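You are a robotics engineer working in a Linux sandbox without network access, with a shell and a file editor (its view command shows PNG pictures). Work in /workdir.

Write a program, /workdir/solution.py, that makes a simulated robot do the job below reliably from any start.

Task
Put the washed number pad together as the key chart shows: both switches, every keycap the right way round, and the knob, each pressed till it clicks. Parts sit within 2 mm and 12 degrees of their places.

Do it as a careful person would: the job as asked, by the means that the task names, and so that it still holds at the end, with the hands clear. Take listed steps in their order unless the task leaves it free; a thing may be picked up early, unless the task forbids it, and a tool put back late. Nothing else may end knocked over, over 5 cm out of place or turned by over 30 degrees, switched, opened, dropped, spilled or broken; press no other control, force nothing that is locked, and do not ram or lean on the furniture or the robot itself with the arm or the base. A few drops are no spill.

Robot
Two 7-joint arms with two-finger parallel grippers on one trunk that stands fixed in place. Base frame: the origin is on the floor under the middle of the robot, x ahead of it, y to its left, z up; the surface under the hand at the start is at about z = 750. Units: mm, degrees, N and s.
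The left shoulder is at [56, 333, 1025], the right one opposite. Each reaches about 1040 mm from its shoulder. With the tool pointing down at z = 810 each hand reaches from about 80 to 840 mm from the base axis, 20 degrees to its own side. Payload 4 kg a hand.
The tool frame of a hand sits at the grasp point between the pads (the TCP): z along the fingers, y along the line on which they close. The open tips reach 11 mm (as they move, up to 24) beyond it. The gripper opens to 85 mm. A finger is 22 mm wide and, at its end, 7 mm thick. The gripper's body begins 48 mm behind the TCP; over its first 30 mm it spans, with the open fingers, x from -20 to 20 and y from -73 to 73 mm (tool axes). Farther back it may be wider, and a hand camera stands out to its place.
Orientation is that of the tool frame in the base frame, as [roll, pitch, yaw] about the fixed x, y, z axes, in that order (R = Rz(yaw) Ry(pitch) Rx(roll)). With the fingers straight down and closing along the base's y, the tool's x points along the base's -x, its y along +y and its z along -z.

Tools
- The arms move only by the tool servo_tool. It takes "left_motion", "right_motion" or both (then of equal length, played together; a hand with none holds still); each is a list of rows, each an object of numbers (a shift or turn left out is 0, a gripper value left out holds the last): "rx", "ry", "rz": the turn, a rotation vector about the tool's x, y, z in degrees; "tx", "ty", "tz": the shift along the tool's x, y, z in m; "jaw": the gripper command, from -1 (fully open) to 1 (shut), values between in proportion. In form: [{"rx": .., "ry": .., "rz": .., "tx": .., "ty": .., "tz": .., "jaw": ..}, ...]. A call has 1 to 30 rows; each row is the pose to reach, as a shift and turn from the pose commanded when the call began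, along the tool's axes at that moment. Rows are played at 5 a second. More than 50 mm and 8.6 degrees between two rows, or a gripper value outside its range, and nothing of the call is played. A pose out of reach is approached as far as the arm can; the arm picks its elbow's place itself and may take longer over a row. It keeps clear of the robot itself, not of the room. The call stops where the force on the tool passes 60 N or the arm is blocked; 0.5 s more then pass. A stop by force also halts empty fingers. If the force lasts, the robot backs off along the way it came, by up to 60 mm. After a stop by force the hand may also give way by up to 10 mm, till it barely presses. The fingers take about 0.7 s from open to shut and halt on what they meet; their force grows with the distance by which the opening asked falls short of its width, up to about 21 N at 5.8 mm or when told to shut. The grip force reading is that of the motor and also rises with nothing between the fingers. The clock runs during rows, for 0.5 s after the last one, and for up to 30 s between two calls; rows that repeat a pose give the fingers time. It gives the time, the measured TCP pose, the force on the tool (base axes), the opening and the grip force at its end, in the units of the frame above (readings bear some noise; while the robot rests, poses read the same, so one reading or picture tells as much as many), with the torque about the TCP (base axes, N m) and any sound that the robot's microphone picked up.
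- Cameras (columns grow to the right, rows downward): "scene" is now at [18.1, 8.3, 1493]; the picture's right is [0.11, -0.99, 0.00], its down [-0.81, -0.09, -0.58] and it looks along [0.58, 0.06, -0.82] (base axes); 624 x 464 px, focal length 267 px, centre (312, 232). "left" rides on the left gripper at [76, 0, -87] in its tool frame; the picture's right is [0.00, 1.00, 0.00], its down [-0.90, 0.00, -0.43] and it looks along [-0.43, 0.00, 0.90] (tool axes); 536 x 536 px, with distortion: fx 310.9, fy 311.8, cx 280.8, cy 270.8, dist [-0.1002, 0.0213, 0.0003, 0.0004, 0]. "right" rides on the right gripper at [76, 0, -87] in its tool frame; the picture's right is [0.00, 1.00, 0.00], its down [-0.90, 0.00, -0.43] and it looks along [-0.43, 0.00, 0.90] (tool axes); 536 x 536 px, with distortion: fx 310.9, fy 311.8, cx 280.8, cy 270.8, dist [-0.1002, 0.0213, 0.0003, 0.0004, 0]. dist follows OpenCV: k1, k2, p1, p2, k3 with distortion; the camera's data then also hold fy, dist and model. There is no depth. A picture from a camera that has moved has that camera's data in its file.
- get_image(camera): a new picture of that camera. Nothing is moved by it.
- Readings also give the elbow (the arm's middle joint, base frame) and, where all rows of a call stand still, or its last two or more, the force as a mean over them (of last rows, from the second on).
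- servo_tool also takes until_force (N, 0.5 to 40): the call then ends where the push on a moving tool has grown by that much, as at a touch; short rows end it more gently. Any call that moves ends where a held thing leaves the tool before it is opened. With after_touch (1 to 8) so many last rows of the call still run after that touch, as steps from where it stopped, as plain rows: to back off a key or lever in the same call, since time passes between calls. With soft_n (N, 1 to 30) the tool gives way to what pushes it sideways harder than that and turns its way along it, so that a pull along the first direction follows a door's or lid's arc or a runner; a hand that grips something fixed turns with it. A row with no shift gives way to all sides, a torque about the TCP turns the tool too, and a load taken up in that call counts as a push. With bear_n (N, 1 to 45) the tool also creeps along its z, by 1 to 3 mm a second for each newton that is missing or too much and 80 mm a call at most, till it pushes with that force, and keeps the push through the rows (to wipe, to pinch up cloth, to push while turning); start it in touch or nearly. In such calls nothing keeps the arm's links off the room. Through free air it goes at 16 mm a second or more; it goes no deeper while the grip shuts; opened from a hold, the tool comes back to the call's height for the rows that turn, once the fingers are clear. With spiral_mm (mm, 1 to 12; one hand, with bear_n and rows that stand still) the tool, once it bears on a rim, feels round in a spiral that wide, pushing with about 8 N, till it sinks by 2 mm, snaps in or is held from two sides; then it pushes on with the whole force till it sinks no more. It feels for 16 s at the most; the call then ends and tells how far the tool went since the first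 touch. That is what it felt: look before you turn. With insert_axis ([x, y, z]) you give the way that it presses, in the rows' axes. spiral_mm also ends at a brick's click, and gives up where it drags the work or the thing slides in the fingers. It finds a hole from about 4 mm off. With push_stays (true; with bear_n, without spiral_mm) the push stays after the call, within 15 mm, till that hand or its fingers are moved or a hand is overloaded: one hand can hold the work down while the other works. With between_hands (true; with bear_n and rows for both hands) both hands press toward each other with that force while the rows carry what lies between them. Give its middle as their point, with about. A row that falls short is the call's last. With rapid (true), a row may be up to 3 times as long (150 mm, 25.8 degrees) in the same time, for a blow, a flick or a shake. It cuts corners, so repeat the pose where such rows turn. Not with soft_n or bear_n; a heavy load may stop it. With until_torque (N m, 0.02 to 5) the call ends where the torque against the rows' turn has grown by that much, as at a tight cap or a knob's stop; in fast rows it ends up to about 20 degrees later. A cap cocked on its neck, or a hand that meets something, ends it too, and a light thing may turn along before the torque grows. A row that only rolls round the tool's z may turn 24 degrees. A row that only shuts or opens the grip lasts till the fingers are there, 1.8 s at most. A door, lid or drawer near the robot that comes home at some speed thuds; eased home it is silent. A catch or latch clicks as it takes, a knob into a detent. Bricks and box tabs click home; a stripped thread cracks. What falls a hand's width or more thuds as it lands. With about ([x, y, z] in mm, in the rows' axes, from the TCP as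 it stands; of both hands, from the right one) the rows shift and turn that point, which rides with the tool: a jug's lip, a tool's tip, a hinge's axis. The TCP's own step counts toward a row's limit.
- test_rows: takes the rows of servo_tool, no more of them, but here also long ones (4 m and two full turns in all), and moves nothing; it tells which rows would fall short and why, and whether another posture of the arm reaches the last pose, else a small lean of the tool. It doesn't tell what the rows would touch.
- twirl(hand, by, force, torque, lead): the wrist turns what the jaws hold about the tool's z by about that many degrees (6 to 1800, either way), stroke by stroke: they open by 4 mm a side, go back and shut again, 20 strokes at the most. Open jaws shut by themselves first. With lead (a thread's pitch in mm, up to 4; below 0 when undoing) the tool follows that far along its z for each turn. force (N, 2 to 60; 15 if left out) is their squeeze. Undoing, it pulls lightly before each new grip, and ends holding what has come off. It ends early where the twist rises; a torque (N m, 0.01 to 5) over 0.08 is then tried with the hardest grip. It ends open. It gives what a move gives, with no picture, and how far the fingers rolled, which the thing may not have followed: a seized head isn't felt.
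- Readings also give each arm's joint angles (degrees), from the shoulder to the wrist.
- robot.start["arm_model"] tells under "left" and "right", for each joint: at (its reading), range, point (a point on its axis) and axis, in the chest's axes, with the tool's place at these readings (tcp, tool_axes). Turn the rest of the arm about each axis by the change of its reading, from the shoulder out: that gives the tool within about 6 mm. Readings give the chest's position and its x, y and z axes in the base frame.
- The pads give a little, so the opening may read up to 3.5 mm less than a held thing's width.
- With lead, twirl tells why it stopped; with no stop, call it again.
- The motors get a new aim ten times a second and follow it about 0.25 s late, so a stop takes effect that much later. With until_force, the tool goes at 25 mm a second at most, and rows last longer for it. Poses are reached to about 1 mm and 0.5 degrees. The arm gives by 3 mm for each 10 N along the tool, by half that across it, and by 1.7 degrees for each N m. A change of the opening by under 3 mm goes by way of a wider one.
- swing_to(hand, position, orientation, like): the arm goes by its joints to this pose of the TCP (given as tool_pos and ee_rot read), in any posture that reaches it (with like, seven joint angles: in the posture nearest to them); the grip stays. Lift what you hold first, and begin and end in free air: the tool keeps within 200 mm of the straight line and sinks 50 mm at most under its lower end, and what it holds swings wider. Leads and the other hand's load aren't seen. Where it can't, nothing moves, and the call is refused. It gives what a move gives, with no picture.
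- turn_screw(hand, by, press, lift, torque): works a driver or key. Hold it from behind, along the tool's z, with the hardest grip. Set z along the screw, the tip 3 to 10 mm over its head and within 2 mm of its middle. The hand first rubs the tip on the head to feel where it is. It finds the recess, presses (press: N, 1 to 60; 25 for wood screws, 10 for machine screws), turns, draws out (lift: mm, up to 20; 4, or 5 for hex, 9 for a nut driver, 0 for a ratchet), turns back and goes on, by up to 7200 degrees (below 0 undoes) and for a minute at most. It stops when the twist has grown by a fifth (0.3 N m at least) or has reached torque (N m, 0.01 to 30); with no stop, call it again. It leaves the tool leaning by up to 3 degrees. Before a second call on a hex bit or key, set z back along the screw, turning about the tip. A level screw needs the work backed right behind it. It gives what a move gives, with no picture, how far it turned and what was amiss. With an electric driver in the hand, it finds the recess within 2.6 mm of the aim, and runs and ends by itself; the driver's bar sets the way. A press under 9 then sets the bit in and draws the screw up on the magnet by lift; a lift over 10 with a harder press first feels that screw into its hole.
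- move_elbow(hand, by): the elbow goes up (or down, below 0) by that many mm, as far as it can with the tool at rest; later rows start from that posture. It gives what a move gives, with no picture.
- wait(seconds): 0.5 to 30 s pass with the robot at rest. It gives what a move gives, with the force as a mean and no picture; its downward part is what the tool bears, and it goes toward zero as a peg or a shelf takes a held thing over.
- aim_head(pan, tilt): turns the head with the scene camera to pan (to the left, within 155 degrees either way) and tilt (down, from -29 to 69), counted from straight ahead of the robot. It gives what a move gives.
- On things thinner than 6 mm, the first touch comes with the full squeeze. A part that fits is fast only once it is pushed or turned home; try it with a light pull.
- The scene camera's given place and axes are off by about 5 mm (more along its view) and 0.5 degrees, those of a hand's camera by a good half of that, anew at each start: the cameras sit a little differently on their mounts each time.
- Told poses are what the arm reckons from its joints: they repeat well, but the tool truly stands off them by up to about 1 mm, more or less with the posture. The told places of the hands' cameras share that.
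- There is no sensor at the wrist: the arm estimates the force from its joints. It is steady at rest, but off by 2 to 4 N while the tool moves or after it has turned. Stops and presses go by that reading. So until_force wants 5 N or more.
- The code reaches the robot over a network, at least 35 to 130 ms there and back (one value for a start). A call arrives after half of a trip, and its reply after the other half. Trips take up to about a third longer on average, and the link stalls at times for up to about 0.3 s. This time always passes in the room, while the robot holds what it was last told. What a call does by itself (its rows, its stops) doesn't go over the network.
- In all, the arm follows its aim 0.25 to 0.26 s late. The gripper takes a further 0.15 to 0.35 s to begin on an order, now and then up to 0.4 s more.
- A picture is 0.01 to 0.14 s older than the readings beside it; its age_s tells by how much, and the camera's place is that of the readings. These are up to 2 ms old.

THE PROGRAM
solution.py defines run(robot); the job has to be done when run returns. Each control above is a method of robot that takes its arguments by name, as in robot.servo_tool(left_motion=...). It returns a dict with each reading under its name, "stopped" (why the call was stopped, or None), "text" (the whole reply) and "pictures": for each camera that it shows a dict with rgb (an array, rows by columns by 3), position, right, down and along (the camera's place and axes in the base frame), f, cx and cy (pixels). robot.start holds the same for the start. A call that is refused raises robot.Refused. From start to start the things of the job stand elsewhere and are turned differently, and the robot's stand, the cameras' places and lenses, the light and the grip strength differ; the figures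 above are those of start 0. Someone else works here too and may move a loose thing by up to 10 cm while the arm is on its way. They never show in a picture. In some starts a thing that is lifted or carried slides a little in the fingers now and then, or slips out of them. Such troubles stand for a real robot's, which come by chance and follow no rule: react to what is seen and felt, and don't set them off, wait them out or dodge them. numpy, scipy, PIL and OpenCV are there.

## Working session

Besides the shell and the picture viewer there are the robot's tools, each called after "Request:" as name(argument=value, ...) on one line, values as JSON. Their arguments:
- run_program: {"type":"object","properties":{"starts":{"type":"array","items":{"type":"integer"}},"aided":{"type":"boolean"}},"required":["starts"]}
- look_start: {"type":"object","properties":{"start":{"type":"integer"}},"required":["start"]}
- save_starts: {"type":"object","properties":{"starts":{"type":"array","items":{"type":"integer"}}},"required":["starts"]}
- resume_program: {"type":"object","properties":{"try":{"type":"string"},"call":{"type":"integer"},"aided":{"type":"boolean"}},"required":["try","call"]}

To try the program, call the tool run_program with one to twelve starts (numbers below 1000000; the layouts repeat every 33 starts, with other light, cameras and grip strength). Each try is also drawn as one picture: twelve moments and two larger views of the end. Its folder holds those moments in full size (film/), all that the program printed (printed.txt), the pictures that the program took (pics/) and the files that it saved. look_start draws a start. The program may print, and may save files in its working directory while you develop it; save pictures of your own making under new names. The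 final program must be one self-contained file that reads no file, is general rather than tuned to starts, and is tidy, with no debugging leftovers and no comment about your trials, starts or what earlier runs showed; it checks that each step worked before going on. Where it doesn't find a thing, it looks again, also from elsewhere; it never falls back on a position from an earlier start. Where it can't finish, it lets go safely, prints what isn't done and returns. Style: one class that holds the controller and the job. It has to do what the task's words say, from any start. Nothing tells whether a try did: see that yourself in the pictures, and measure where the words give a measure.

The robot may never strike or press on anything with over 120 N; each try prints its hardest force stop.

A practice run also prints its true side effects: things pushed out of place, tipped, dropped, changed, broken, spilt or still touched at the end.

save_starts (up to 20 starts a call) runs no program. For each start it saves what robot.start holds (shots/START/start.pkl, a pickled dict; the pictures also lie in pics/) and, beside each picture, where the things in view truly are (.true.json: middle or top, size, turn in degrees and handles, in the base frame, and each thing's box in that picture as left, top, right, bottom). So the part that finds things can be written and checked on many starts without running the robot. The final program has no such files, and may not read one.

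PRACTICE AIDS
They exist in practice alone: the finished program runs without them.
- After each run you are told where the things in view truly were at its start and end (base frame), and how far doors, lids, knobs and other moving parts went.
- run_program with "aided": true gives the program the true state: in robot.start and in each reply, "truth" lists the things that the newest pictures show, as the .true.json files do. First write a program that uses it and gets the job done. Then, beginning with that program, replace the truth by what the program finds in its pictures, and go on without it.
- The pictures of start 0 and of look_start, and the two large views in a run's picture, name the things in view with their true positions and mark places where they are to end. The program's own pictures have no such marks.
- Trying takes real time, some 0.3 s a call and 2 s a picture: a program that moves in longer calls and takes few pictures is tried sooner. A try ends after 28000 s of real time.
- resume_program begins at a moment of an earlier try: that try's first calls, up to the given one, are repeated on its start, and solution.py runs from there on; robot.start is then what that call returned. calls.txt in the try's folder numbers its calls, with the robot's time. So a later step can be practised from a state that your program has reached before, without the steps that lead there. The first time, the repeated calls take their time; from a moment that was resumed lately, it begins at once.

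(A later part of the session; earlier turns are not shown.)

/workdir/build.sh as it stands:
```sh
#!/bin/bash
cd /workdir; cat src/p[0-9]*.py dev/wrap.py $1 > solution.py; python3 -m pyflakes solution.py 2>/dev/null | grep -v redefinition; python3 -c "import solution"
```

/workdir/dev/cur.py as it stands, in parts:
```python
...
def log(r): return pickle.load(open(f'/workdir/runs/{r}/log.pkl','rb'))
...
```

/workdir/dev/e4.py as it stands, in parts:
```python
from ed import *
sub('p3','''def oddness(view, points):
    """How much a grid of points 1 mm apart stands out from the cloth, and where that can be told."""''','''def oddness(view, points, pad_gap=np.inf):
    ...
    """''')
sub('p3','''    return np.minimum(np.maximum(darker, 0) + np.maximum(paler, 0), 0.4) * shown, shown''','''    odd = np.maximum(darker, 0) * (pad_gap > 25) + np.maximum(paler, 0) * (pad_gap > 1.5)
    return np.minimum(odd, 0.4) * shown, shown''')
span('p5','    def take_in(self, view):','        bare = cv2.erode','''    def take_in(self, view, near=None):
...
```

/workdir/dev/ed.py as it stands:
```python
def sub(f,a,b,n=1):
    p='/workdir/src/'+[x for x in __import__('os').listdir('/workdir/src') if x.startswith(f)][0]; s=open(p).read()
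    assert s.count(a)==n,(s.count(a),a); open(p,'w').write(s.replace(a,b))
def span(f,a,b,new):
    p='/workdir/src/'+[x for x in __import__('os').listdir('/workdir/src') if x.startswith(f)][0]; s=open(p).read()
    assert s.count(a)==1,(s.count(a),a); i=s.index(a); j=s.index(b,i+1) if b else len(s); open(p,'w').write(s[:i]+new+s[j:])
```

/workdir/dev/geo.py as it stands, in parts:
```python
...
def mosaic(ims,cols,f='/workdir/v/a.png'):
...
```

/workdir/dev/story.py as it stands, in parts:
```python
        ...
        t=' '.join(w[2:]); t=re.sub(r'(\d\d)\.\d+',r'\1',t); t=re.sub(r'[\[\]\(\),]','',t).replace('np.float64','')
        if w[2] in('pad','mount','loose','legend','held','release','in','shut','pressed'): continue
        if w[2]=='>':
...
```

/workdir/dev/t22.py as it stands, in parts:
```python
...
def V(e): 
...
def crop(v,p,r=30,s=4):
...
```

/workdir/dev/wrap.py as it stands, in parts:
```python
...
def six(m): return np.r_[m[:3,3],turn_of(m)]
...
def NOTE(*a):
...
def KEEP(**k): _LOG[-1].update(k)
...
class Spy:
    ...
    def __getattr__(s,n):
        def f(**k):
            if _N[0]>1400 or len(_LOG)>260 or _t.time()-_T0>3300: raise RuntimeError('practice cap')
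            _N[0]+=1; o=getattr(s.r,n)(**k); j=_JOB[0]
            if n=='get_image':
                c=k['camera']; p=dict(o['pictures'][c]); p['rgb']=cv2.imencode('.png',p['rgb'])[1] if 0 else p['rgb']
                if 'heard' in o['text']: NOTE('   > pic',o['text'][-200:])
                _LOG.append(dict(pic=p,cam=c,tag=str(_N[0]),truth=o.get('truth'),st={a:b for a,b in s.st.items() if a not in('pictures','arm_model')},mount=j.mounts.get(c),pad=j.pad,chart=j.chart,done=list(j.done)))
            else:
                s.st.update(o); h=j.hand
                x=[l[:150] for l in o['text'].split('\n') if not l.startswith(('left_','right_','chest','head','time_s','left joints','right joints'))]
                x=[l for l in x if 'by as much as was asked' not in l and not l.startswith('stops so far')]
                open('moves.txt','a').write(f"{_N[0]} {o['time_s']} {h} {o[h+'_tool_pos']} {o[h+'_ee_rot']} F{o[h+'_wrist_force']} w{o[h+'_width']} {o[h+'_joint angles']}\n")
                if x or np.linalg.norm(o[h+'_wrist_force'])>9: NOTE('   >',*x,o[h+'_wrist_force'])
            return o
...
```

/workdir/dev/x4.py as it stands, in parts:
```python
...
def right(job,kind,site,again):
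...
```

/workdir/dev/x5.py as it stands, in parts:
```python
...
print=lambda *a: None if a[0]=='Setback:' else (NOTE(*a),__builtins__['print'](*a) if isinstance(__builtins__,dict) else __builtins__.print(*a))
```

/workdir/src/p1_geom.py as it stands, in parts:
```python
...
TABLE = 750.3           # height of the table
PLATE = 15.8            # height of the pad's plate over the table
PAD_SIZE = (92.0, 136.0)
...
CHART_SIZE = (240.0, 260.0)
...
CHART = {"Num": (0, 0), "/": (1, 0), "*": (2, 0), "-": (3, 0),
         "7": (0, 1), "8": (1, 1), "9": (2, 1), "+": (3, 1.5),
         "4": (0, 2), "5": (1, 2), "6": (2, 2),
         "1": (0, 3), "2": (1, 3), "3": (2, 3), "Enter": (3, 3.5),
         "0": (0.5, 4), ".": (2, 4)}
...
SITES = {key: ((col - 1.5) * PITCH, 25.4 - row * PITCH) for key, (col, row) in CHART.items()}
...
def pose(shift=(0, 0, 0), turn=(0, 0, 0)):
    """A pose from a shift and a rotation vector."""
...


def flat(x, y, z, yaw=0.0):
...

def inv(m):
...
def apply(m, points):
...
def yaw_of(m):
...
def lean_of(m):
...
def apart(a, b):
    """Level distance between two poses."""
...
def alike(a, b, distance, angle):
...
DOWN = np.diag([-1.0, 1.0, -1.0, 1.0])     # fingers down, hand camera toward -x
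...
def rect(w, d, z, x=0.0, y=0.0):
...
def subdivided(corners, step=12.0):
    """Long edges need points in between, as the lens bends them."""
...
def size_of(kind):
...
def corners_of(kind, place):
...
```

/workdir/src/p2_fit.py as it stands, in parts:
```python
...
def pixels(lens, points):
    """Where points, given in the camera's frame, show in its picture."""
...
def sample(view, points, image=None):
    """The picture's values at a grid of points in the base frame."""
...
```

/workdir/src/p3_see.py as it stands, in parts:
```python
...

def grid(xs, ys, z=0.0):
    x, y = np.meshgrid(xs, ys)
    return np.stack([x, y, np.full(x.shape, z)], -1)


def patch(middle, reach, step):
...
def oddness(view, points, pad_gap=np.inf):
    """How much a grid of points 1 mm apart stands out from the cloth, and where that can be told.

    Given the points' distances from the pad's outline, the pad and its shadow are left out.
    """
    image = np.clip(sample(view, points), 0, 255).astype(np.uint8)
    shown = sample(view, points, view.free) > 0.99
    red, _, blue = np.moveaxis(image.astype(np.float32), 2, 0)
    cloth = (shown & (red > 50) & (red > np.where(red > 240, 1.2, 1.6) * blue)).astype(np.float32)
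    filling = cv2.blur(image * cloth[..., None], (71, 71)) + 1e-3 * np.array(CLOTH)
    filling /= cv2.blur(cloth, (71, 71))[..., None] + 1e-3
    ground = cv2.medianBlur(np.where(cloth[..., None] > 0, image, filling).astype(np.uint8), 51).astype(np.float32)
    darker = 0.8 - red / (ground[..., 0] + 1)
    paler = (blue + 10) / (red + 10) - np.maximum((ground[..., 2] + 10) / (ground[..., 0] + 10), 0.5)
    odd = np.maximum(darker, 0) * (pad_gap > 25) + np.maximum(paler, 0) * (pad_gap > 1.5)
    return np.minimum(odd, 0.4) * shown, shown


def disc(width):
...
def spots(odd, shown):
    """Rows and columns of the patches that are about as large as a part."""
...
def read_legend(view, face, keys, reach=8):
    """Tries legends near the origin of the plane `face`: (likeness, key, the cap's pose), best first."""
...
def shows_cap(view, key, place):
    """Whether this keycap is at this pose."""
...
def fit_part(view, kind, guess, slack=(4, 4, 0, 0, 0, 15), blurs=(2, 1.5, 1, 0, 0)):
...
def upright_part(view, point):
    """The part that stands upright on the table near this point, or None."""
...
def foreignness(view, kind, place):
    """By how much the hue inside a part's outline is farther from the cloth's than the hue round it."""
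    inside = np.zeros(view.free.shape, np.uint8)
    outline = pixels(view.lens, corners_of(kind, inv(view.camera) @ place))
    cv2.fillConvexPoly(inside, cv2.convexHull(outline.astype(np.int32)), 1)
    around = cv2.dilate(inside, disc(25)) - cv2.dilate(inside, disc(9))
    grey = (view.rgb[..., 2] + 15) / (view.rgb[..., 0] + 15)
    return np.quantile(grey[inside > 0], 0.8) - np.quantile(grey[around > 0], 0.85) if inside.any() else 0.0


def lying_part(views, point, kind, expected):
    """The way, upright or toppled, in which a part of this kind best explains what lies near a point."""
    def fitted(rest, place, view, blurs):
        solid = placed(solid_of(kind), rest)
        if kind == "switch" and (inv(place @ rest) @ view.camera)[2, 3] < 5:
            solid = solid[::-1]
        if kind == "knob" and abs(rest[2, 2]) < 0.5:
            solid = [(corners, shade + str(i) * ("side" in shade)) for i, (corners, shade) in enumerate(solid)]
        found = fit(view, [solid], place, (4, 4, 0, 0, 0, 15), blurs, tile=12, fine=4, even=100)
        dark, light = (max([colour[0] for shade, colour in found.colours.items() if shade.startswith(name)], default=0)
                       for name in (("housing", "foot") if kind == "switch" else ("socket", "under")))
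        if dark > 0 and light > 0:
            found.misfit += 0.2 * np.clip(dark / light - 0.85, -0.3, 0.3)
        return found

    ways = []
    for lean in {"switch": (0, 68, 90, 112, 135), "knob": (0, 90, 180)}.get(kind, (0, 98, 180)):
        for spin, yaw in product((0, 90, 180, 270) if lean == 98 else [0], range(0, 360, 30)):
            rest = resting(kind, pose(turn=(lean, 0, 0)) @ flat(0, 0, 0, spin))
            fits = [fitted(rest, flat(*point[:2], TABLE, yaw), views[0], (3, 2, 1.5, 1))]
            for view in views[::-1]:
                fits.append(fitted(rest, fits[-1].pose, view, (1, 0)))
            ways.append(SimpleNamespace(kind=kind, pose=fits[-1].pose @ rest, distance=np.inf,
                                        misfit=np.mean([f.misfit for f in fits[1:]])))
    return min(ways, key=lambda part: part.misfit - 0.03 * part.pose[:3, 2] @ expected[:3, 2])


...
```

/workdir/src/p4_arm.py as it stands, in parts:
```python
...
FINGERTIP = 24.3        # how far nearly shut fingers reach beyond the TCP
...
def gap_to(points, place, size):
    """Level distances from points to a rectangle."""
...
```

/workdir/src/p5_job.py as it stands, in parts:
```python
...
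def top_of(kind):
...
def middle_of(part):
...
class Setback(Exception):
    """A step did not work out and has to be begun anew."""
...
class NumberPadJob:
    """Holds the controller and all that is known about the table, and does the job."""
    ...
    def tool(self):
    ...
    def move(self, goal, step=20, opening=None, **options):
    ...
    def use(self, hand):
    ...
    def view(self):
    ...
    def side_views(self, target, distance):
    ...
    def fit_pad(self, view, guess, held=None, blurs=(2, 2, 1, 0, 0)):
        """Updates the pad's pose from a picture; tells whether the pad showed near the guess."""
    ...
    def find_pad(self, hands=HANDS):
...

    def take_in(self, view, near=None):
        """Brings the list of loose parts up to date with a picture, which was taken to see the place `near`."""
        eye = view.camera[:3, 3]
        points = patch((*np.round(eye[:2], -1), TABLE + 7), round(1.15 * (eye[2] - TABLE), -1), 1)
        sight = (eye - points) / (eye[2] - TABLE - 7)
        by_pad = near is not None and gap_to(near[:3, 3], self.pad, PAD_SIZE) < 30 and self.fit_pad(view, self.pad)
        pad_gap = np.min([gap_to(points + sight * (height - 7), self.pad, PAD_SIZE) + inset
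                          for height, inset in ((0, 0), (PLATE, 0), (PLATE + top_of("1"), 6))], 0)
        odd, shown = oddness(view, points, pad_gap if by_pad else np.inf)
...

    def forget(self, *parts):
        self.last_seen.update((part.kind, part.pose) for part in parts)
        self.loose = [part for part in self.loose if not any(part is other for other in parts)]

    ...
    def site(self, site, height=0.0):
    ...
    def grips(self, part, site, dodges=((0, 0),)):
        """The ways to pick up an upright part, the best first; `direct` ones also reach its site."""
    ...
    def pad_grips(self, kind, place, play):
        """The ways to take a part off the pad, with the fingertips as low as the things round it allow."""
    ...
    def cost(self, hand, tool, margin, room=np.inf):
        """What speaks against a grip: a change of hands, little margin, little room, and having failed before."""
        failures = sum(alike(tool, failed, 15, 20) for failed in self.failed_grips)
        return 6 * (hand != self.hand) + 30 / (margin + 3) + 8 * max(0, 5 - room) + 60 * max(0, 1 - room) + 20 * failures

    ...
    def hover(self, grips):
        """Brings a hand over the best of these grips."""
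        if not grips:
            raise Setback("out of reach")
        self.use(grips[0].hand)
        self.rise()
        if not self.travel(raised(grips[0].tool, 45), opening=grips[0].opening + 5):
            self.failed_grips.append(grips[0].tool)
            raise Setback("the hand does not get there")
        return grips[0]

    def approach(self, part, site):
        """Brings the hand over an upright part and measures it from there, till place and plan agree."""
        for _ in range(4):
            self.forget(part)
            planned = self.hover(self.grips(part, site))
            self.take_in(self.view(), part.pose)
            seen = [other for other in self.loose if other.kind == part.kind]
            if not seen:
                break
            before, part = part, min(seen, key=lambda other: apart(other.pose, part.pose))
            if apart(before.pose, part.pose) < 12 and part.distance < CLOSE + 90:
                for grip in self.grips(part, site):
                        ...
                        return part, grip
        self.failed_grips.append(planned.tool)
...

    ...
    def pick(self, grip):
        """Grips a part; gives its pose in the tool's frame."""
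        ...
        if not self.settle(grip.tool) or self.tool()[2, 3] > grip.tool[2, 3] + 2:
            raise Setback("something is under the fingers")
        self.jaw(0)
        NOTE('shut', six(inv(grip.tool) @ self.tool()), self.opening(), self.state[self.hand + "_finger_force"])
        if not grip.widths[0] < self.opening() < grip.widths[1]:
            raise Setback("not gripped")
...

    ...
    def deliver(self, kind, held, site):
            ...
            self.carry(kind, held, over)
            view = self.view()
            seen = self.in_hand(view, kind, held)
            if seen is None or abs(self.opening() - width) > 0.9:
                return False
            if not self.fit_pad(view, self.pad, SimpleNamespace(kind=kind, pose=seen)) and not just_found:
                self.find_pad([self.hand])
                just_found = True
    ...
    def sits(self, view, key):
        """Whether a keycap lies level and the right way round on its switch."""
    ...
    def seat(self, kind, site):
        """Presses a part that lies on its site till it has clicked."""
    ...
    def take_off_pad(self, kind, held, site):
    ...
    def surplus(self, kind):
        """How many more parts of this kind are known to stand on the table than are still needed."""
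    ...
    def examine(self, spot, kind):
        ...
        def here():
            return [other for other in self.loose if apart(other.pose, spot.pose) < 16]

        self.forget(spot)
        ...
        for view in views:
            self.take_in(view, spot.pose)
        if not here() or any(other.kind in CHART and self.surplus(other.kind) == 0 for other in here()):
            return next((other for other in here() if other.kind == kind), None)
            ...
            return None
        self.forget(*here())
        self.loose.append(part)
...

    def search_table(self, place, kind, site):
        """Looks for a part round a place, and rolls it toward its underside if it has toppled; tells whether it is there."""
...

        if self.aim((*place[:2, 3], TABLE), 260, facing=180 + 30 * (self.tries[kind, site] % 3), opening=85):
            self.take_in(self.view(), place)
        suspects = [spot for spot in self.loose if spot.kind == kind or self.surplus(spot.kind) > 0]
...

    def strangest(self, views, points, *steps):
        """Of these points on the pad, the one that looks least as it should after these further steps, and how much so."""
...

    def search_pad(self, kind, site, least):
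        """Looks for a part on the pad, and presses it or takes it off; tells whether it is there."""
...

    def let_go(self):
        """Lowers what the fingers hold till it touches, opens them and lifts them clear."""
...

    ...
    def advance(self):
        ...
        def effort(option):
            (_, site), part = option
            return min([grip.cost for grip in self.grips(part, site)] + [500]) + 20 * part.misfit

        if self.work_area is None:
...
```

View /workdir/v/a.png

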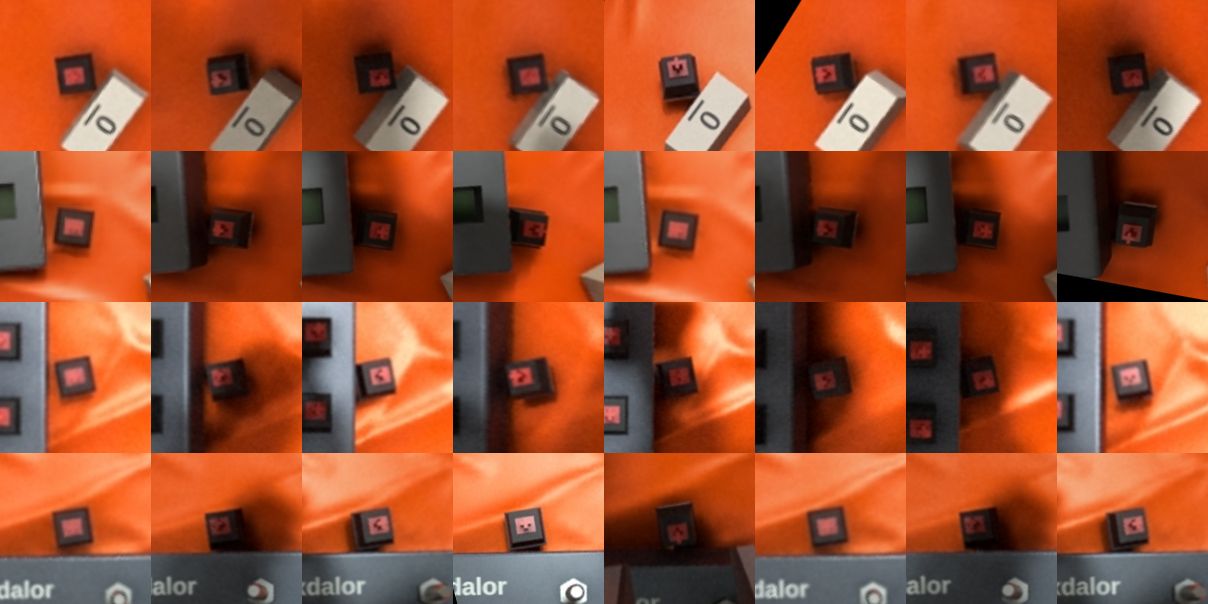

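```bash
cd /workdir/dev; cat > e6.py <<'E'
from ed import *
span('p3','def oddness(','    image = np.clip(sample(view, points), 0, 255)','''def oddness(view, points, shadow=0.8):
    """How much a grid of points 1 mm apart stands out from the cloth, and where that can be told.

    shadow: down to this share of the cloth's brightness, a point is taken for cloth.
    """
''')
sub('p3','darker = 0.8 - red / (ground[..., 0] + 1)','darker = 0.8 * (1 - red / (shadow * ground[..., 0] + 1))')
sub('p3','''    odd = np.maximum(darker, 0) * (pad_gap > 25) + np.maximum(paler, 0) * (pad_gap > 1.5)
    return np.minimum(odd, 0.4) * shown, shown''','''    return np.minimum(np.maximum(darker, 0) + np.maximum(paler, 0), 0.4) * shown, shown''')
sub('p3','''def grid(xs, ys, z=0.0):''','''def outline(view, things):
    """The pixels that these things cover, each given by its corners."""
    inside = np.zeros(view.free.shape, np.uint8)
    for corners in things:
        at = pixels(view.lens, apply(inv(view.camera), corners))
        cv2.fillConvexPoly(inside, cv2.convexHull(np.round(at).astype(np.int32)), 1)
    return inside


def grid(xs, ys, z=0.0):''')
span('p3','''    inside = np.zeros(view.free.shape, np.uint8)
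    outline = pixels''','def lying_part','''    inside, free = outline(view, [corners_of(kind, place)]), view.free > 0
    around = cv2.dilate(inside, disc(25)) > cv2.dilate(inside, disc(9))
    grey = np.minimum((view.rgb[..., 2] + 15) / (view.rgb[..., 0] + 15), 1)
    return np.quantile(np.r_[grey[(inside > 0) & free], 0], 0.8) - np.quantile(np.r_[grey[around & free], 1], 0.7)


''')
span('p5','    def take_in(self, view, near=None):','    def forget(self','''    def unexplained(self, view, point=(0, 0, 0)):
        """The picture with the pad masked, and all known parts but the one at this point."""
        pad = [subdivided(rect(*PAD_SIZE, z)) for z in (0, -PLATE)]
        pad += [rect(*size_of(kind)[:2], top_of(kind), *SITES[site]) for kind, site in self.done]
        parts = [corners_of(part.kind, part.pose) for part in self.loose
                 if part.kind and np.linalg.norm(middle_of(part) - point) > 12]
        known = cv2.dilate(outline(view, parts + [apply(self.pad, np.vstack(pad))]), disc(5))
        return SimpleNamespace(**{**vars(view), "free": view.free * (1 - known)})

    def take_in(self, view, closely=False):
        """Brings the list of loose parts up to date with a picture; `closely` also finds parts that touch other things."""
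        eye = view.camera[:3, 3]
        points = patch((*np.round(eye[:2], -1), TABLE + 7), round(1.15 * (eye[2] - TABLE), -1), 1)
        odd, shown = oddness(view, points)
        bare = cv2.erode((shown & (cv2.blur(odd, (5, 5)) < 0.12)).astype(np.uint8), disc(57), borderValue=0)
        self.bare |= set(map(tuple, points[::10, ::10, :2][bare[::10, ::10] > 0]))
        gone = cv2.erode((shown & (odd < 0.08)).astype(np.uint8), disc(9), borderValue=0)
        for part in list(self.loose):
            col, row = np.clip(middle_of(part) - points[0, 0], 0, len(points) - 1)[:2].astype(int)
            if gone[row, col]:
                self.forget(part)
        for i in spots(odd, shown):
            self.take_in_spot(view, points[i])
        if closely:
            self.fit_pad(view, self.pad)
            for i in spots(oddness(self.unexplained(view), points, 0.4)[0], shown):
                self.take_in_spot(view, points[i])

    def take_in_spot(self, view, point):
        sight = view.camera[:3, 3] - point
        distance = sight @ sight / sight[2]
        if gap_to(point + np.outer((0, 9), sight) / sight[2], self.pad, PAD_SIZE).min() < 2:
            return
        if np.hypot(*sight[:2]) > 1.12 * sight[2] or gap_to(point, self.chart @ flat(0, 150, 0), (CHART_SIZE[0], 300)) < 8:
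            return
        known = [part for part in self.loose if np.hypot(*(middle_of(part) - point)[:2]) < 14]
        if any(part.distance < 1.1 * distance and part.kind for part in known):
            return
        part = upright_part(self.unexplained(view, point), point)
        if not part or part.shown < 0.6:
            if any(other.kind or other.distance < distance for other in known):
                return
            part = SimpleNamespace(kind=None, pose=flat(*point[:2], TABLE))
        part.distance = distance
        self.forget(*(other for other in self.loose if apart(other.pose, part.pose) < (12 if other.kind else 15)))
        self.loose.append(part)

''')
span('p5','''            self.take_in(self.view(), part.pose)
''','''            if not seen:
                break''','''            view = self.view()
            self.take_in(view, closely=gap_to(part.pose[:3, 3], self.pad, PAD_SIZE) < 25)
            if planned.room < 25:
                self.take_in_spot(view, middle_of(part))
            seen = [other for other in self.loose if other.kind == part.kind]
''')
sub('p5','''            if planned.room < 25:
                self.take_in_spot(view, middle_of(part))
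''','''            self.take_in_spot(view, middle_of(part))
''')
sub('p5','self.take_in(view, spot.pose)','self.take_in(view, closely=True)')
sub('p5','self.take_in(self.view(), place)','self.take_in(self.view(), closely=True)')
E
python3 e6.py; cat > t47.py <<'E'
import cur
from t22 import *
cur.NOTE=lambda *a:0
def job_at(L,n):
    job=NumberPadJob(SimpleNamespace(start={})); job.chart=L[n]['chart']
    for e in L[1:n]:
        if e['cam']=='scene': continue
        e['mount']=[x for x in L if x['cam']==e['cam']][-1]['mount']
        job.pad=L[n]['pad']; job.done=e['done']; job.take_in(V(e))
    return job
if __name__=='__main__':
  for run,p,I in (('025_start16',(439,3,758),[10, 15, 16, 17, 19, 20, 23, 37]),('025_start18',(559,-55,758),[27, 28, 29, 34, 35, 36, 37, 38]),('025_start20',(610,-14,758),[10,11,12,13,14,15,16,57]),('025_start21',(723,-173,758),[10, 11, 12, 17, 19, 20, 21, 22]),('025_start19',(733,5,758),[10,11,12,15,16,50,51])):
    L=log(run); job=job_at(L,9); base=list(job.loose); print(run,end=' ')
    for i in I:
        job.loose=list(base); job.pad=L[i]['pad']; v=V(L[i]); job.take_in(v,True)
        q=[o for o in job.loose if np.hypot(*(o.pose[:2,3]-p[:2]))<12]
        u=upright_part(job.unexplained(v,p),np.array(p,float)); f=fit_part(job.unexplained(v,p),'switch',flat(*p[:2],TABLE,{'6':-82,'8':82,'0':-79,'1':-81,'9':-63}[run[-1]]),(2,2,0,0,0,5))
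        print(i,[(o.kind and o.kind[0],round(float(np.hypot(*(o.pose[:2,3]-p[:2]))))) for o in q],u and u.kind[0],f'{f.misfit:.2f} {foreignness(job.unexplained(v,p),"switch",f.pose):.2f}',len(job.loose)-len(base),end=' | ')
    print(); del L
E
python3 t47.py
cat > t48.py <<'E'
import cur
from t22 import *
ims=[]
for run,I,p in (('025_start17',(30,31),(598,-197,757)),('025_start19',(88,89),(504,-101,757)),('025_start19',(91,92),(508,-130,757)),('025_start18',(11,12),(581,-103,757)),('025_start21',(36,37),(651,11,757)),('025_start19',(10,50),(733,5,757))):
    L=log(run); k='Enter' if I[0] in(30,88,91) else 'switch'; vs=[V(L[i]) for i in I]; q=lying_part(vs,np.array(p),k,np.eye(4)); print(lean_of(q.pose),q.misfit)
    for v in vs:
        o=outline(v,[corners_of(k,q.pose)]); ims.append(crop(v,p,30,2.5)[...,::-1]); v.rgb[cv2.dilate(o,disc(3))>o]=(0,255,0); ims.append(crop(v,p,30,2.5)[...,::-1])
    del L
mosaic(ims,8)
E
python3 t48.py
```

```text
025_start16 10 [('s', 0)] s 0.10 0.50 0 | 15 [('s', 0)] s 0.21 0.57 2 | 16 [('s', 1)] s 0.27 0.49 0 | 17 [('s', 0)] s 0.14 0.47 0 | 19 [('s', 0)] s 0.11 0.48 -2 | 20 [('s', 1)] s 0.17 0.55 -1 | 23 [('s', 1)] s 0.20 0.49 -1 | 37 [('s', 1)] s 0.24 0.48 0 | 
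025_start18 27 [('s', 1)] s 0.14 0.42 1 | 28 [('s', 1)] None 0.28 0.45 0 | 29 [('s', 1)] s 0.34 0.55 -1 | 34 [('s', 1)] s 0.09 0.52 -2 | 35 [('s', 2)] s 0.25 0.43 2 | 36 [('s', 1)] None 0.26 0.46 -1 | 37 [('s', 1)] s 0.30 0.57 -1 | 38 [('s', 1)] s 0.11 0.58 -2 | 
025_start20 10 [('s', 0)] s 0.15 0.44 4 | 11 [(None, 10)] None 0.31 0.45 1 | 12 [('s', 1)] s 0.15 0.32 -1 | 13 [(None, 6)] None 0.42 0.55 1 | 14 [('s', 1)] s 0.19 0.45 0 | 15 [('s', 1)] None 0.46 0.53 -1 | 16 [('s', 1)] s 0.31 0.49 -1 | 57 [('s', 1)] s 0.19 0.23 1 | 
025_start21 10 [('s', 1)] s 0.15 0.45 -1 | 11 [('s', 1)] s 0.21 0.51 1 | 12 [('s', 1)] s 0.13 0.56 2 | 17 [('s', 1)] s 0.14 0.69 1 | 19 [('s', 1)] s 0.47 0.55 1 | 20 [('s', 1)] s 0.11 0.46 -1 | 21 [('s', 1)] s 0.24 0.51 1 | 22 [('s', 1)] s 0.13 0.55 2 | 
025_start19 10 [(None, 1)] None 1.11 0.49 -1 | 11 [(None, 4)] None 0.80 0.39 0 | 12 [('s', 1)] s 0.46 0.45 0 | 15 [] None 0.58 0.08 0 | 16 [('s', 0)] s 0.27 0.63 1 | 50 [] s 0.58 0.46 -3 | 51 [] None 1.18 0.20 -2 | 
98.00000698745032 0.237770417034626
179.99999137730887 0.28268492460250855
97.99999196119472 0.22301416963338852
111.99999826496583 0.04526318103075028
135.00000023817134 0.6656405478715897
9.84619801707684e-06 0.649542840719223
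```

View /workdir/v/a.png

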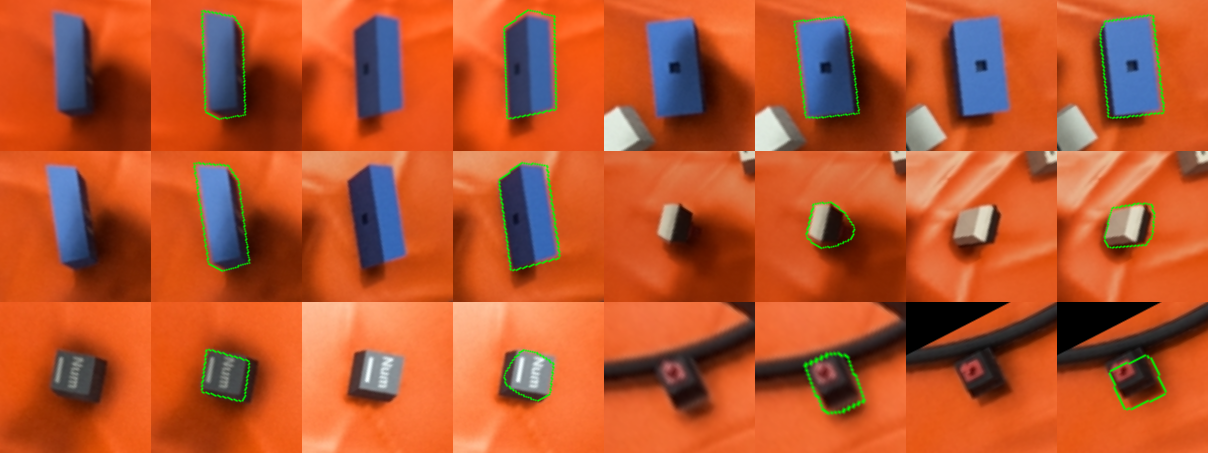

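```bash
cd /workdir/dev; cat > e7.py <<'E'
from ed import *
sub('p3','''    ways = []
    for lean in {"switch"''','''    points, ways = patch((*point[:2], TABLE + 7), 60, 1), []
    odd = sum(oddness(view, points, 0.3)[0] for view in views) ** 2 + 1e-6
    for _ in range(6):
        near = np.linalg.norm(points - point, axis=2) < 0.65 * max(size_of(kind)) + 4
        point = np.average(points[near], 0, odd[near])
    for lean in {"switch"''')
sub('p5','''        self.last_seen.update((part.kind, part.pose) for part in parts)
''','''        self.last_seen.update((part.kind, part.pose) for part in parts if part.kind not in dict(self.mislaid))
''')
sub('p5','''        failures = sum(alike(tool, failed, 15, 20) for failed in self.failed_grips)
''','''        failures = sum(1 + alike(tool, failed, 15, 20) for failed in self.failed_grips
                       if apart(tool, failed) < 20 and abs(tool[:3, 1] @ failed[:3, 1]) > 0.93)
''')
sub('p5','+ 20 * failures','+ 18 * failures')
span('p5','        if not here() or any(other.kind in CHART','        self.forget(*here())','''        if not here() or any(other.kind in CHART and (other.likeness > 0.85 or not self.surplus(other.kind))
                             for other in here()):
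            return next((other for other in here() if other.kind == kind), None)
        point = middle_of(min(here(), key=lambda other: apart(other.pose, spot.pose)))
        views = [self.unexplained(view, point) for view in views]
        part = lying_part(views, point, kind, self.last_seen.get(kind, self.pad))
        foreign = np.mean([foreignness(view, kind, part.pose) for view in views])
        NOTE('examined', kind, middle_of(part), round(lean_of(part.pose)), part.misfit, float(foreign))
        if part.misfit > min(foreign + 0.28, 0.8 if kind in CHART else 0.55):
            return None
''')
sub('p5','''            return [other for other in self.loose if apart(other.pose, spot.pose) < 16]
''','''            return [other for other in self.loose if apart(other.pose, spot.pose) < (12 if other.kind else 18)]
''')
span('p5','    def search_pad(self','    def let_go(self','''    def look_over_pad(self, kind, site):
        """Where on the pad a part may lie, how far off that may be, and how plain the signs of it are."""
        views = [view for view in self.side_views(self.pad[:3, 3], 220) if self.fit_pad(view, self.pad)]
        KEEP(stray=kind)
        if not views:
            self.find_pad()
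            raise Setback("the pad has moved")
        xs, ys = (np.arange(-length / 2, length / 2 + 1, 2) for length in PAD_SIZE)
        point, signs = self.strangest(views, np.vstack([grid(xs, ys, z) for z in (10, 15, 20)]))
        place, play = flat(*point[:2], self.pad[2, 3] + 17, yaw_of(self.pad)), (20, 14, 9, 4)[self.pad_tries[site] % 4]
        if play < 10 and apart(place, self.site(site)) < 5:
            place = self.site(site, 17)
        if kind in CHART:
            on_site = any(self.sits(view, kind) for view in views)
            for height in (0, 6.7, 10.1, 16.2):
                seen = read_legend(views[0], flat(*point[:2], self.pad[2, 3] + height + size_of(kind)[2]), [kind], 16)[0][2]
                if all(shows_cap(view, kind, seen) for view in views):
                    place, play, signs = seen, 7, 2 * signs
        else:
            middle = patch((*SITES[site], top_of(kind) - 2), 2, 2)
            on_site = self.strangest(views, middle, (kind, site))[1] < 0.6 * self.strangest(views, middle)[1] - 0.03
        NOTE('stray', kind, on_site, apply(inv(self.pad), place[:3, 3]), play, float(signs))
        return SimpleNamespace(place=place, play=play, on_site=on_site, signs=max(signs, on_site))

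    def search(self, kind, site):
        """Looks for a part where it was last seen, on the pad and all over the table, and puts it right."""
        last = self.last_seen.get(kind, self.pad)
        places = [pose((x, y, 0)) @ self.pad for y in (-330, -110, 110, 330) for x in (-110, 110)]
        places = [last] + sorted(places, key=lambda place: apart(place, last))
        if gap_to(last[:3, 3], self.pad, PAD_SIZE) > 5 and self.search_table(places.pop(0), kind, site):
            return
        stray = self.look_over_pad(kind, site)
        if stray.signs > 0.11:
            places = places[:0 if stray.signs > 0.22 else 1 + 4 * self.pad_tries[site]]
        if any(self.search_table(place, kind, site) for place in places):
            return
        self.examined.clear()
        self.tries[kind, site] += len(places) // 2
        if stray.signs < 0.06:
            raise Setback("not found")
        self.pad_tries[site] += 1
        if stray.on_site and self.pad_tries[site] % 3:
            self.seat(kind, site)
        else:
            self.take_off_pad(kind, self.pick(self.hover(self.pad_grips(kind, stray.place, stray.play))), site)

''')
sub('p5','''            (_, site), part = option
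            return min([grip.cost for grip in self.grips(part, site)] + [500]) + 20 * part.misfit
''','''            step, part = option
            return min([grip.cost for grip in self.grips(part, step[1])] + [500]) + 20 * part.misfit - 30 * (step in self.tries)
''')
sub('p5','''        self.use(grips[0].hand)
''','''        self.use(grips[0].hand)
        NOTE('hover', six(inv(self.pad) @ grips[0].tool @ flat(0, 0, FINGERTIP) @ DOWN).round(), grips[0].opening, grips[0].cost)
''')
E
python3 e7.py; sed -i "s/'in','shut','pressed'/'in','shut','pressed','hover'/" story.py; cd ..; ./build.sh dev/x5.py; awk '$1>=600 && $1<=632 || $1>=672 && $1<=677 || $1>=824 && $1<=830' runs/025_start19/moves.txt | cut -c1-110 | grep -v ' 9[0-9][0-9]\.[0-9]\]'; grep -A6 '^88 \|^73 ' runs/025_start18/say.txt | head -0; awk '$1>=83 && $1<=88' runs/025_start18/moves.txt | cut -c1-110
```

```text
600 922.8 right [612.8, -51.5, 899.4] [178.5, -0.6, 40.1] F[-1.0, 0.1, -0.6] w85.1 [31.8, 48.4, 10.3, 59.6, -6
603 929.0 right [618.6, -50.8, 853.5] [-179.9, 0.3, 95.7] F[0.0, -0.2, 1.6] w43.2 [24.8, 52.7, -3.9, 59.4, 3.6
604 930.4 right [617.5, -50.9, 824.8] [179.9, -0.2, 95.7] F[-1.6, 0.1, 1.7] w38.4 [24.5, 54.1, -4.3, 62.0, 3.6
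605 931.2 right [619.1, -50.5, 815.7] [179.9, -0.2, 96.2] F[-0.5, 0.7, -0.3] w38.4 [25.1, 55.0, -2.9, 61.9, 2.
606 932.0 right [619.2, -51.5, 810.7] [-179.9, 0.3, 95.7] F[-0.3, 1.4, 0.2] w38.4 [25.4, 55.4, -2.5, 61.8, 2.7
607 932.7 right [617.9, -50.7, 809.9] [180.0, -0.1, 95.7] F[-0.5, 0.8, 0.7] w38.4 [25.2, 55.3, -2.8, 62.4, 2.5
608 934.0 right [618.0, -50.6, 809.5] [180.0, -0.1, 95.7] F[-1.1, 1.4, 2.0] w0.0 [25.2, 55.3, -2.8, 62.4, 2.5,
609 934.8 right [618.0, -51.1, 820.5] [180.0, -0.1, 95.7] F[-1.3, 0.6, -1.3] w0.0 [25.1, 54.5, -2.9, 62.0, 2.5
612 942.9 right [723.5, -100.4, 843.1] [-179.8, 2.9, -120.2] F[-2.3, -0.1, 2.0] w85.1 [29.1, 67.1, 42.8, 36.5,
614 947.7 right [724.5, -102.1, 844.5] [178.3, -0.9, 35.0] F[0.5, -0.4, -1.7] w85.1 [24.7, 66.1, 21.8, 32.7, -
615 950.6 right [724.8, -103.0, 843.9] [179.8, 2.9, 120.3] F[-2.1, 0.4, -0.5] w85.1 [22.6, 66.7, 11.2, 30.5, -
617 956.1 right [651.5, -82.1, 880.7] [-178.4, -1.0, -34.9] F[-0.4, -0.7, -0.2] w85.1 [37.8, 55.1, 38.4, 56.5,
621 967.0 right [611.6, -39.4, 899.3] [179.9, 3.1, 120.0] F[-1.7, 0.4, 3.1] w85.1 [31.9, 49.6, 6.4, 56.8, -1.9
623 973.4 right [623.1, -47.6, 864.6] [179.6, -0.8, -37.2] F[-0.7, 0.8, -1.9] w37.1 [42.5, 55.8, 38.3, 58.3, -
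624 975.3 right [626.2, -49.7, 853.9] [-179.8, -0.2, -84.5] F[-0.8, 0.5, -0.2] w37.1 [45.1, 58.8, 47.5, 58.9, 
625 976.8 right [626.2, -51.1, 824.3] [179.8, -0.1, -83.9] F[-0.5, -0.1, 0.4] w32.3 [44.7, 60.7, 46.2, 60.3, -
626 977.9 right [625.1, -49.3, 816.2] [-179.9, 0.2, -84.3] F[-2.5, -1.0, -0.8] w32.3 [44.9, 61.0, 45.8, 61.4, 
627 978.6 right [627.1, -51.0, 810.9] [-179.9, 0.2, -84.3] F[-1.4, -0.5, 0.3] w32.3 [44.6, 61.4, 45.6, 61.4, -
628 979.4 right [625.9, -50.3, 808.8] [-180.0, -0.3, -84.3] F[-2.0, -0.2, 0.2] w32.3 [44.9, 61.7, 45.8, 61.2, 
629 980.8 right [626.5, -49.9, 810.5] [-179.9, -0.2, -83.8] F[-1.0, 0.5, 3.1] w0.0 [44.8, 61.6, 45.7, 61.2, -4
630 981.8 right [625.7, -50.6, 818.2] [179.9, -0.3, -83.8] F[-0.1, -0.2, 0.2] w0.0 [44.8, 61.0, 45.8, 60.8, -4
631 982.6 right [625.8, -50.8, 820.5] [-180.0, -0.3, -83.8] F[-0.9, 0.0, 0.3] w0.0 [44.8, 60.8, 45.9, 60.8, -4
672 1044.3 right [622.9, -50.8, 824.4] [-179.8, -0.1, 6.0] F[-0.2, 0.1, 0.9] w27.2 [38.4, 56.4, 28.4, 61.3, -2
673 1045.1 right [622.4, -50.2, 815.5] [-179.8, -0.1, 6.0] F[-0.7, 0.7, -0.8] w27.2 [38.4, 56.9, 28.1, 61.9, -
674 1045.9 right [623.3, -51.1, 812.0] [179.7, 0.1, 5.5] F[0.6, 0.0, -1.1] w27.2 [38.5, 57.5, 28.3, 61.4, -25.
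675 1046.8 right [622.0, -50.0, 808.2] [-179.9, 0.0, 6.0] F[1.1, -0.7, -1.0] w27.2 [38.4, 57.5, 27.9, 62.1, -2
676 1048.1 right [622.6, -50.9, 809.5] [-179.8, 0.0, 6.0] F[0.3, -0.7, 1.4] w0.0 [38.3, 57.4, 27.9, 62.1, -25.
677 1048.9 right [623.0, -51.6, 810.3] [-179.8, 0.0, 6.0] F[0.7, 0.3, 0.8] w0.0 [38.2, 57.3, 27.8, 62.0, -25.6
824 1281.5 left [628.7, -50.0, 853.0] [-179.9, 0.2, -128.8] F[-2.3, -3.2, 0.8] w45.1 [31.0, 63.2, -10.0, 37.1,
825 1283.0 left [629.2, -50.9, 823.4] [-179.8, 0.1, -128.8] F[-3.7, -3.2, 0.9] w40.0 [30.8, 64.7, -10.0, 39.4,
826 1283.8 left [629.1, -50.3, 815.4] [179.8, -0.1, -128.2] F[-2.9, -3.2, 0.1] w40.0 [30.7, 65.4, -10.0, 39.3,
827 1284.5 left [629.2, -49.8, 810.0] [179.9, -0.1, -128.7] F[-2.4, -3.3, 0.6] w40.0 [30.6, 65.6, -10.1, 39.8,
828 1285.3 left [628.9, -49.9, 807.6] [-179.8, 0.1, -128.8] F[-2.8, -1.8, -0.2] w40.0 [31.4, 65.1, -7.7, 41.1,
829 1286.6 left [628.5, -50.5, 810.4] [-179.7, 0.1, -128.8] F[-4.5, -0.9, 3.1] w0.0 [31.4, 64.9, -7.8, 41.0, 7
830 1287.8 left [628.5, -50.6, 818.1] [-179.7, 0.1, -128.8] F[-3.4, -0.4, 0.1] w0.0 [31.4, 64.6, -7.8, 40.4, 7
83 158.3 right [540.2, -184.4, 795.2] [179.9, 22.1, -84.4] F[2.2, -0.9, -1.7] w27.2 [15.2, 45.2, 18.8, 96.9, -
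84 159.1 right [540.5, -184.3, 785.6] [179.8, 22.1, -84.4] F[1.7, -1.3, -0.5] w27.2 [14.9, 46.3, 18.3, 97.0, -
85 159.8 right [539.7, -184.6, 782.4] [-179.7, 22.0, -84.3] F[1.1, -1.3, 0.5] w27.2 [14.8, 46.3, 18.0, 97.8, -
86 160.6 right [540.0, -184.2, 779.1] [-179.8, 21.5, -84.8] F[1.3, -1.6, 0.7] w27.2 [15.2, 46.5, 18.2, 97.9, -
87 161.7 right [540.7, -184.4, 778.8] [-179.8, 21.5, -84.8] F[0.7, -1.7, 0.6] w0.0 [15.2, 46.6, 18.2, 97.7, -4
88 163.0 right [540.1, -184.8, 823.5] [-179.8, 21.5, -84.8] F[2.1, -2.2, -3.4] w0.0 [16.5, 42.0, 20.3, 96.7, -
```

```bash
cd /workdir/dev; cat > e8.py <<'E'
from ed import *
sub('p5','''            raise Setback("something is under the fingers")
''','''            raise Setback("something is under the fingers")
        if self.tool()[2, 3] > grip.tool[2, 3] + 0.8:
            self.move(grip.tool)
''')
E
python3 e8.py; cd ..; sed -i 's/len(_LOG)>260/len(_LOG)>300/' dev/wrap.py; ./build.sh dev/x5.py; rm runs/0{0,1}*/log.pkl.tmp 2>/dev/null
```

```text
(no output)
```

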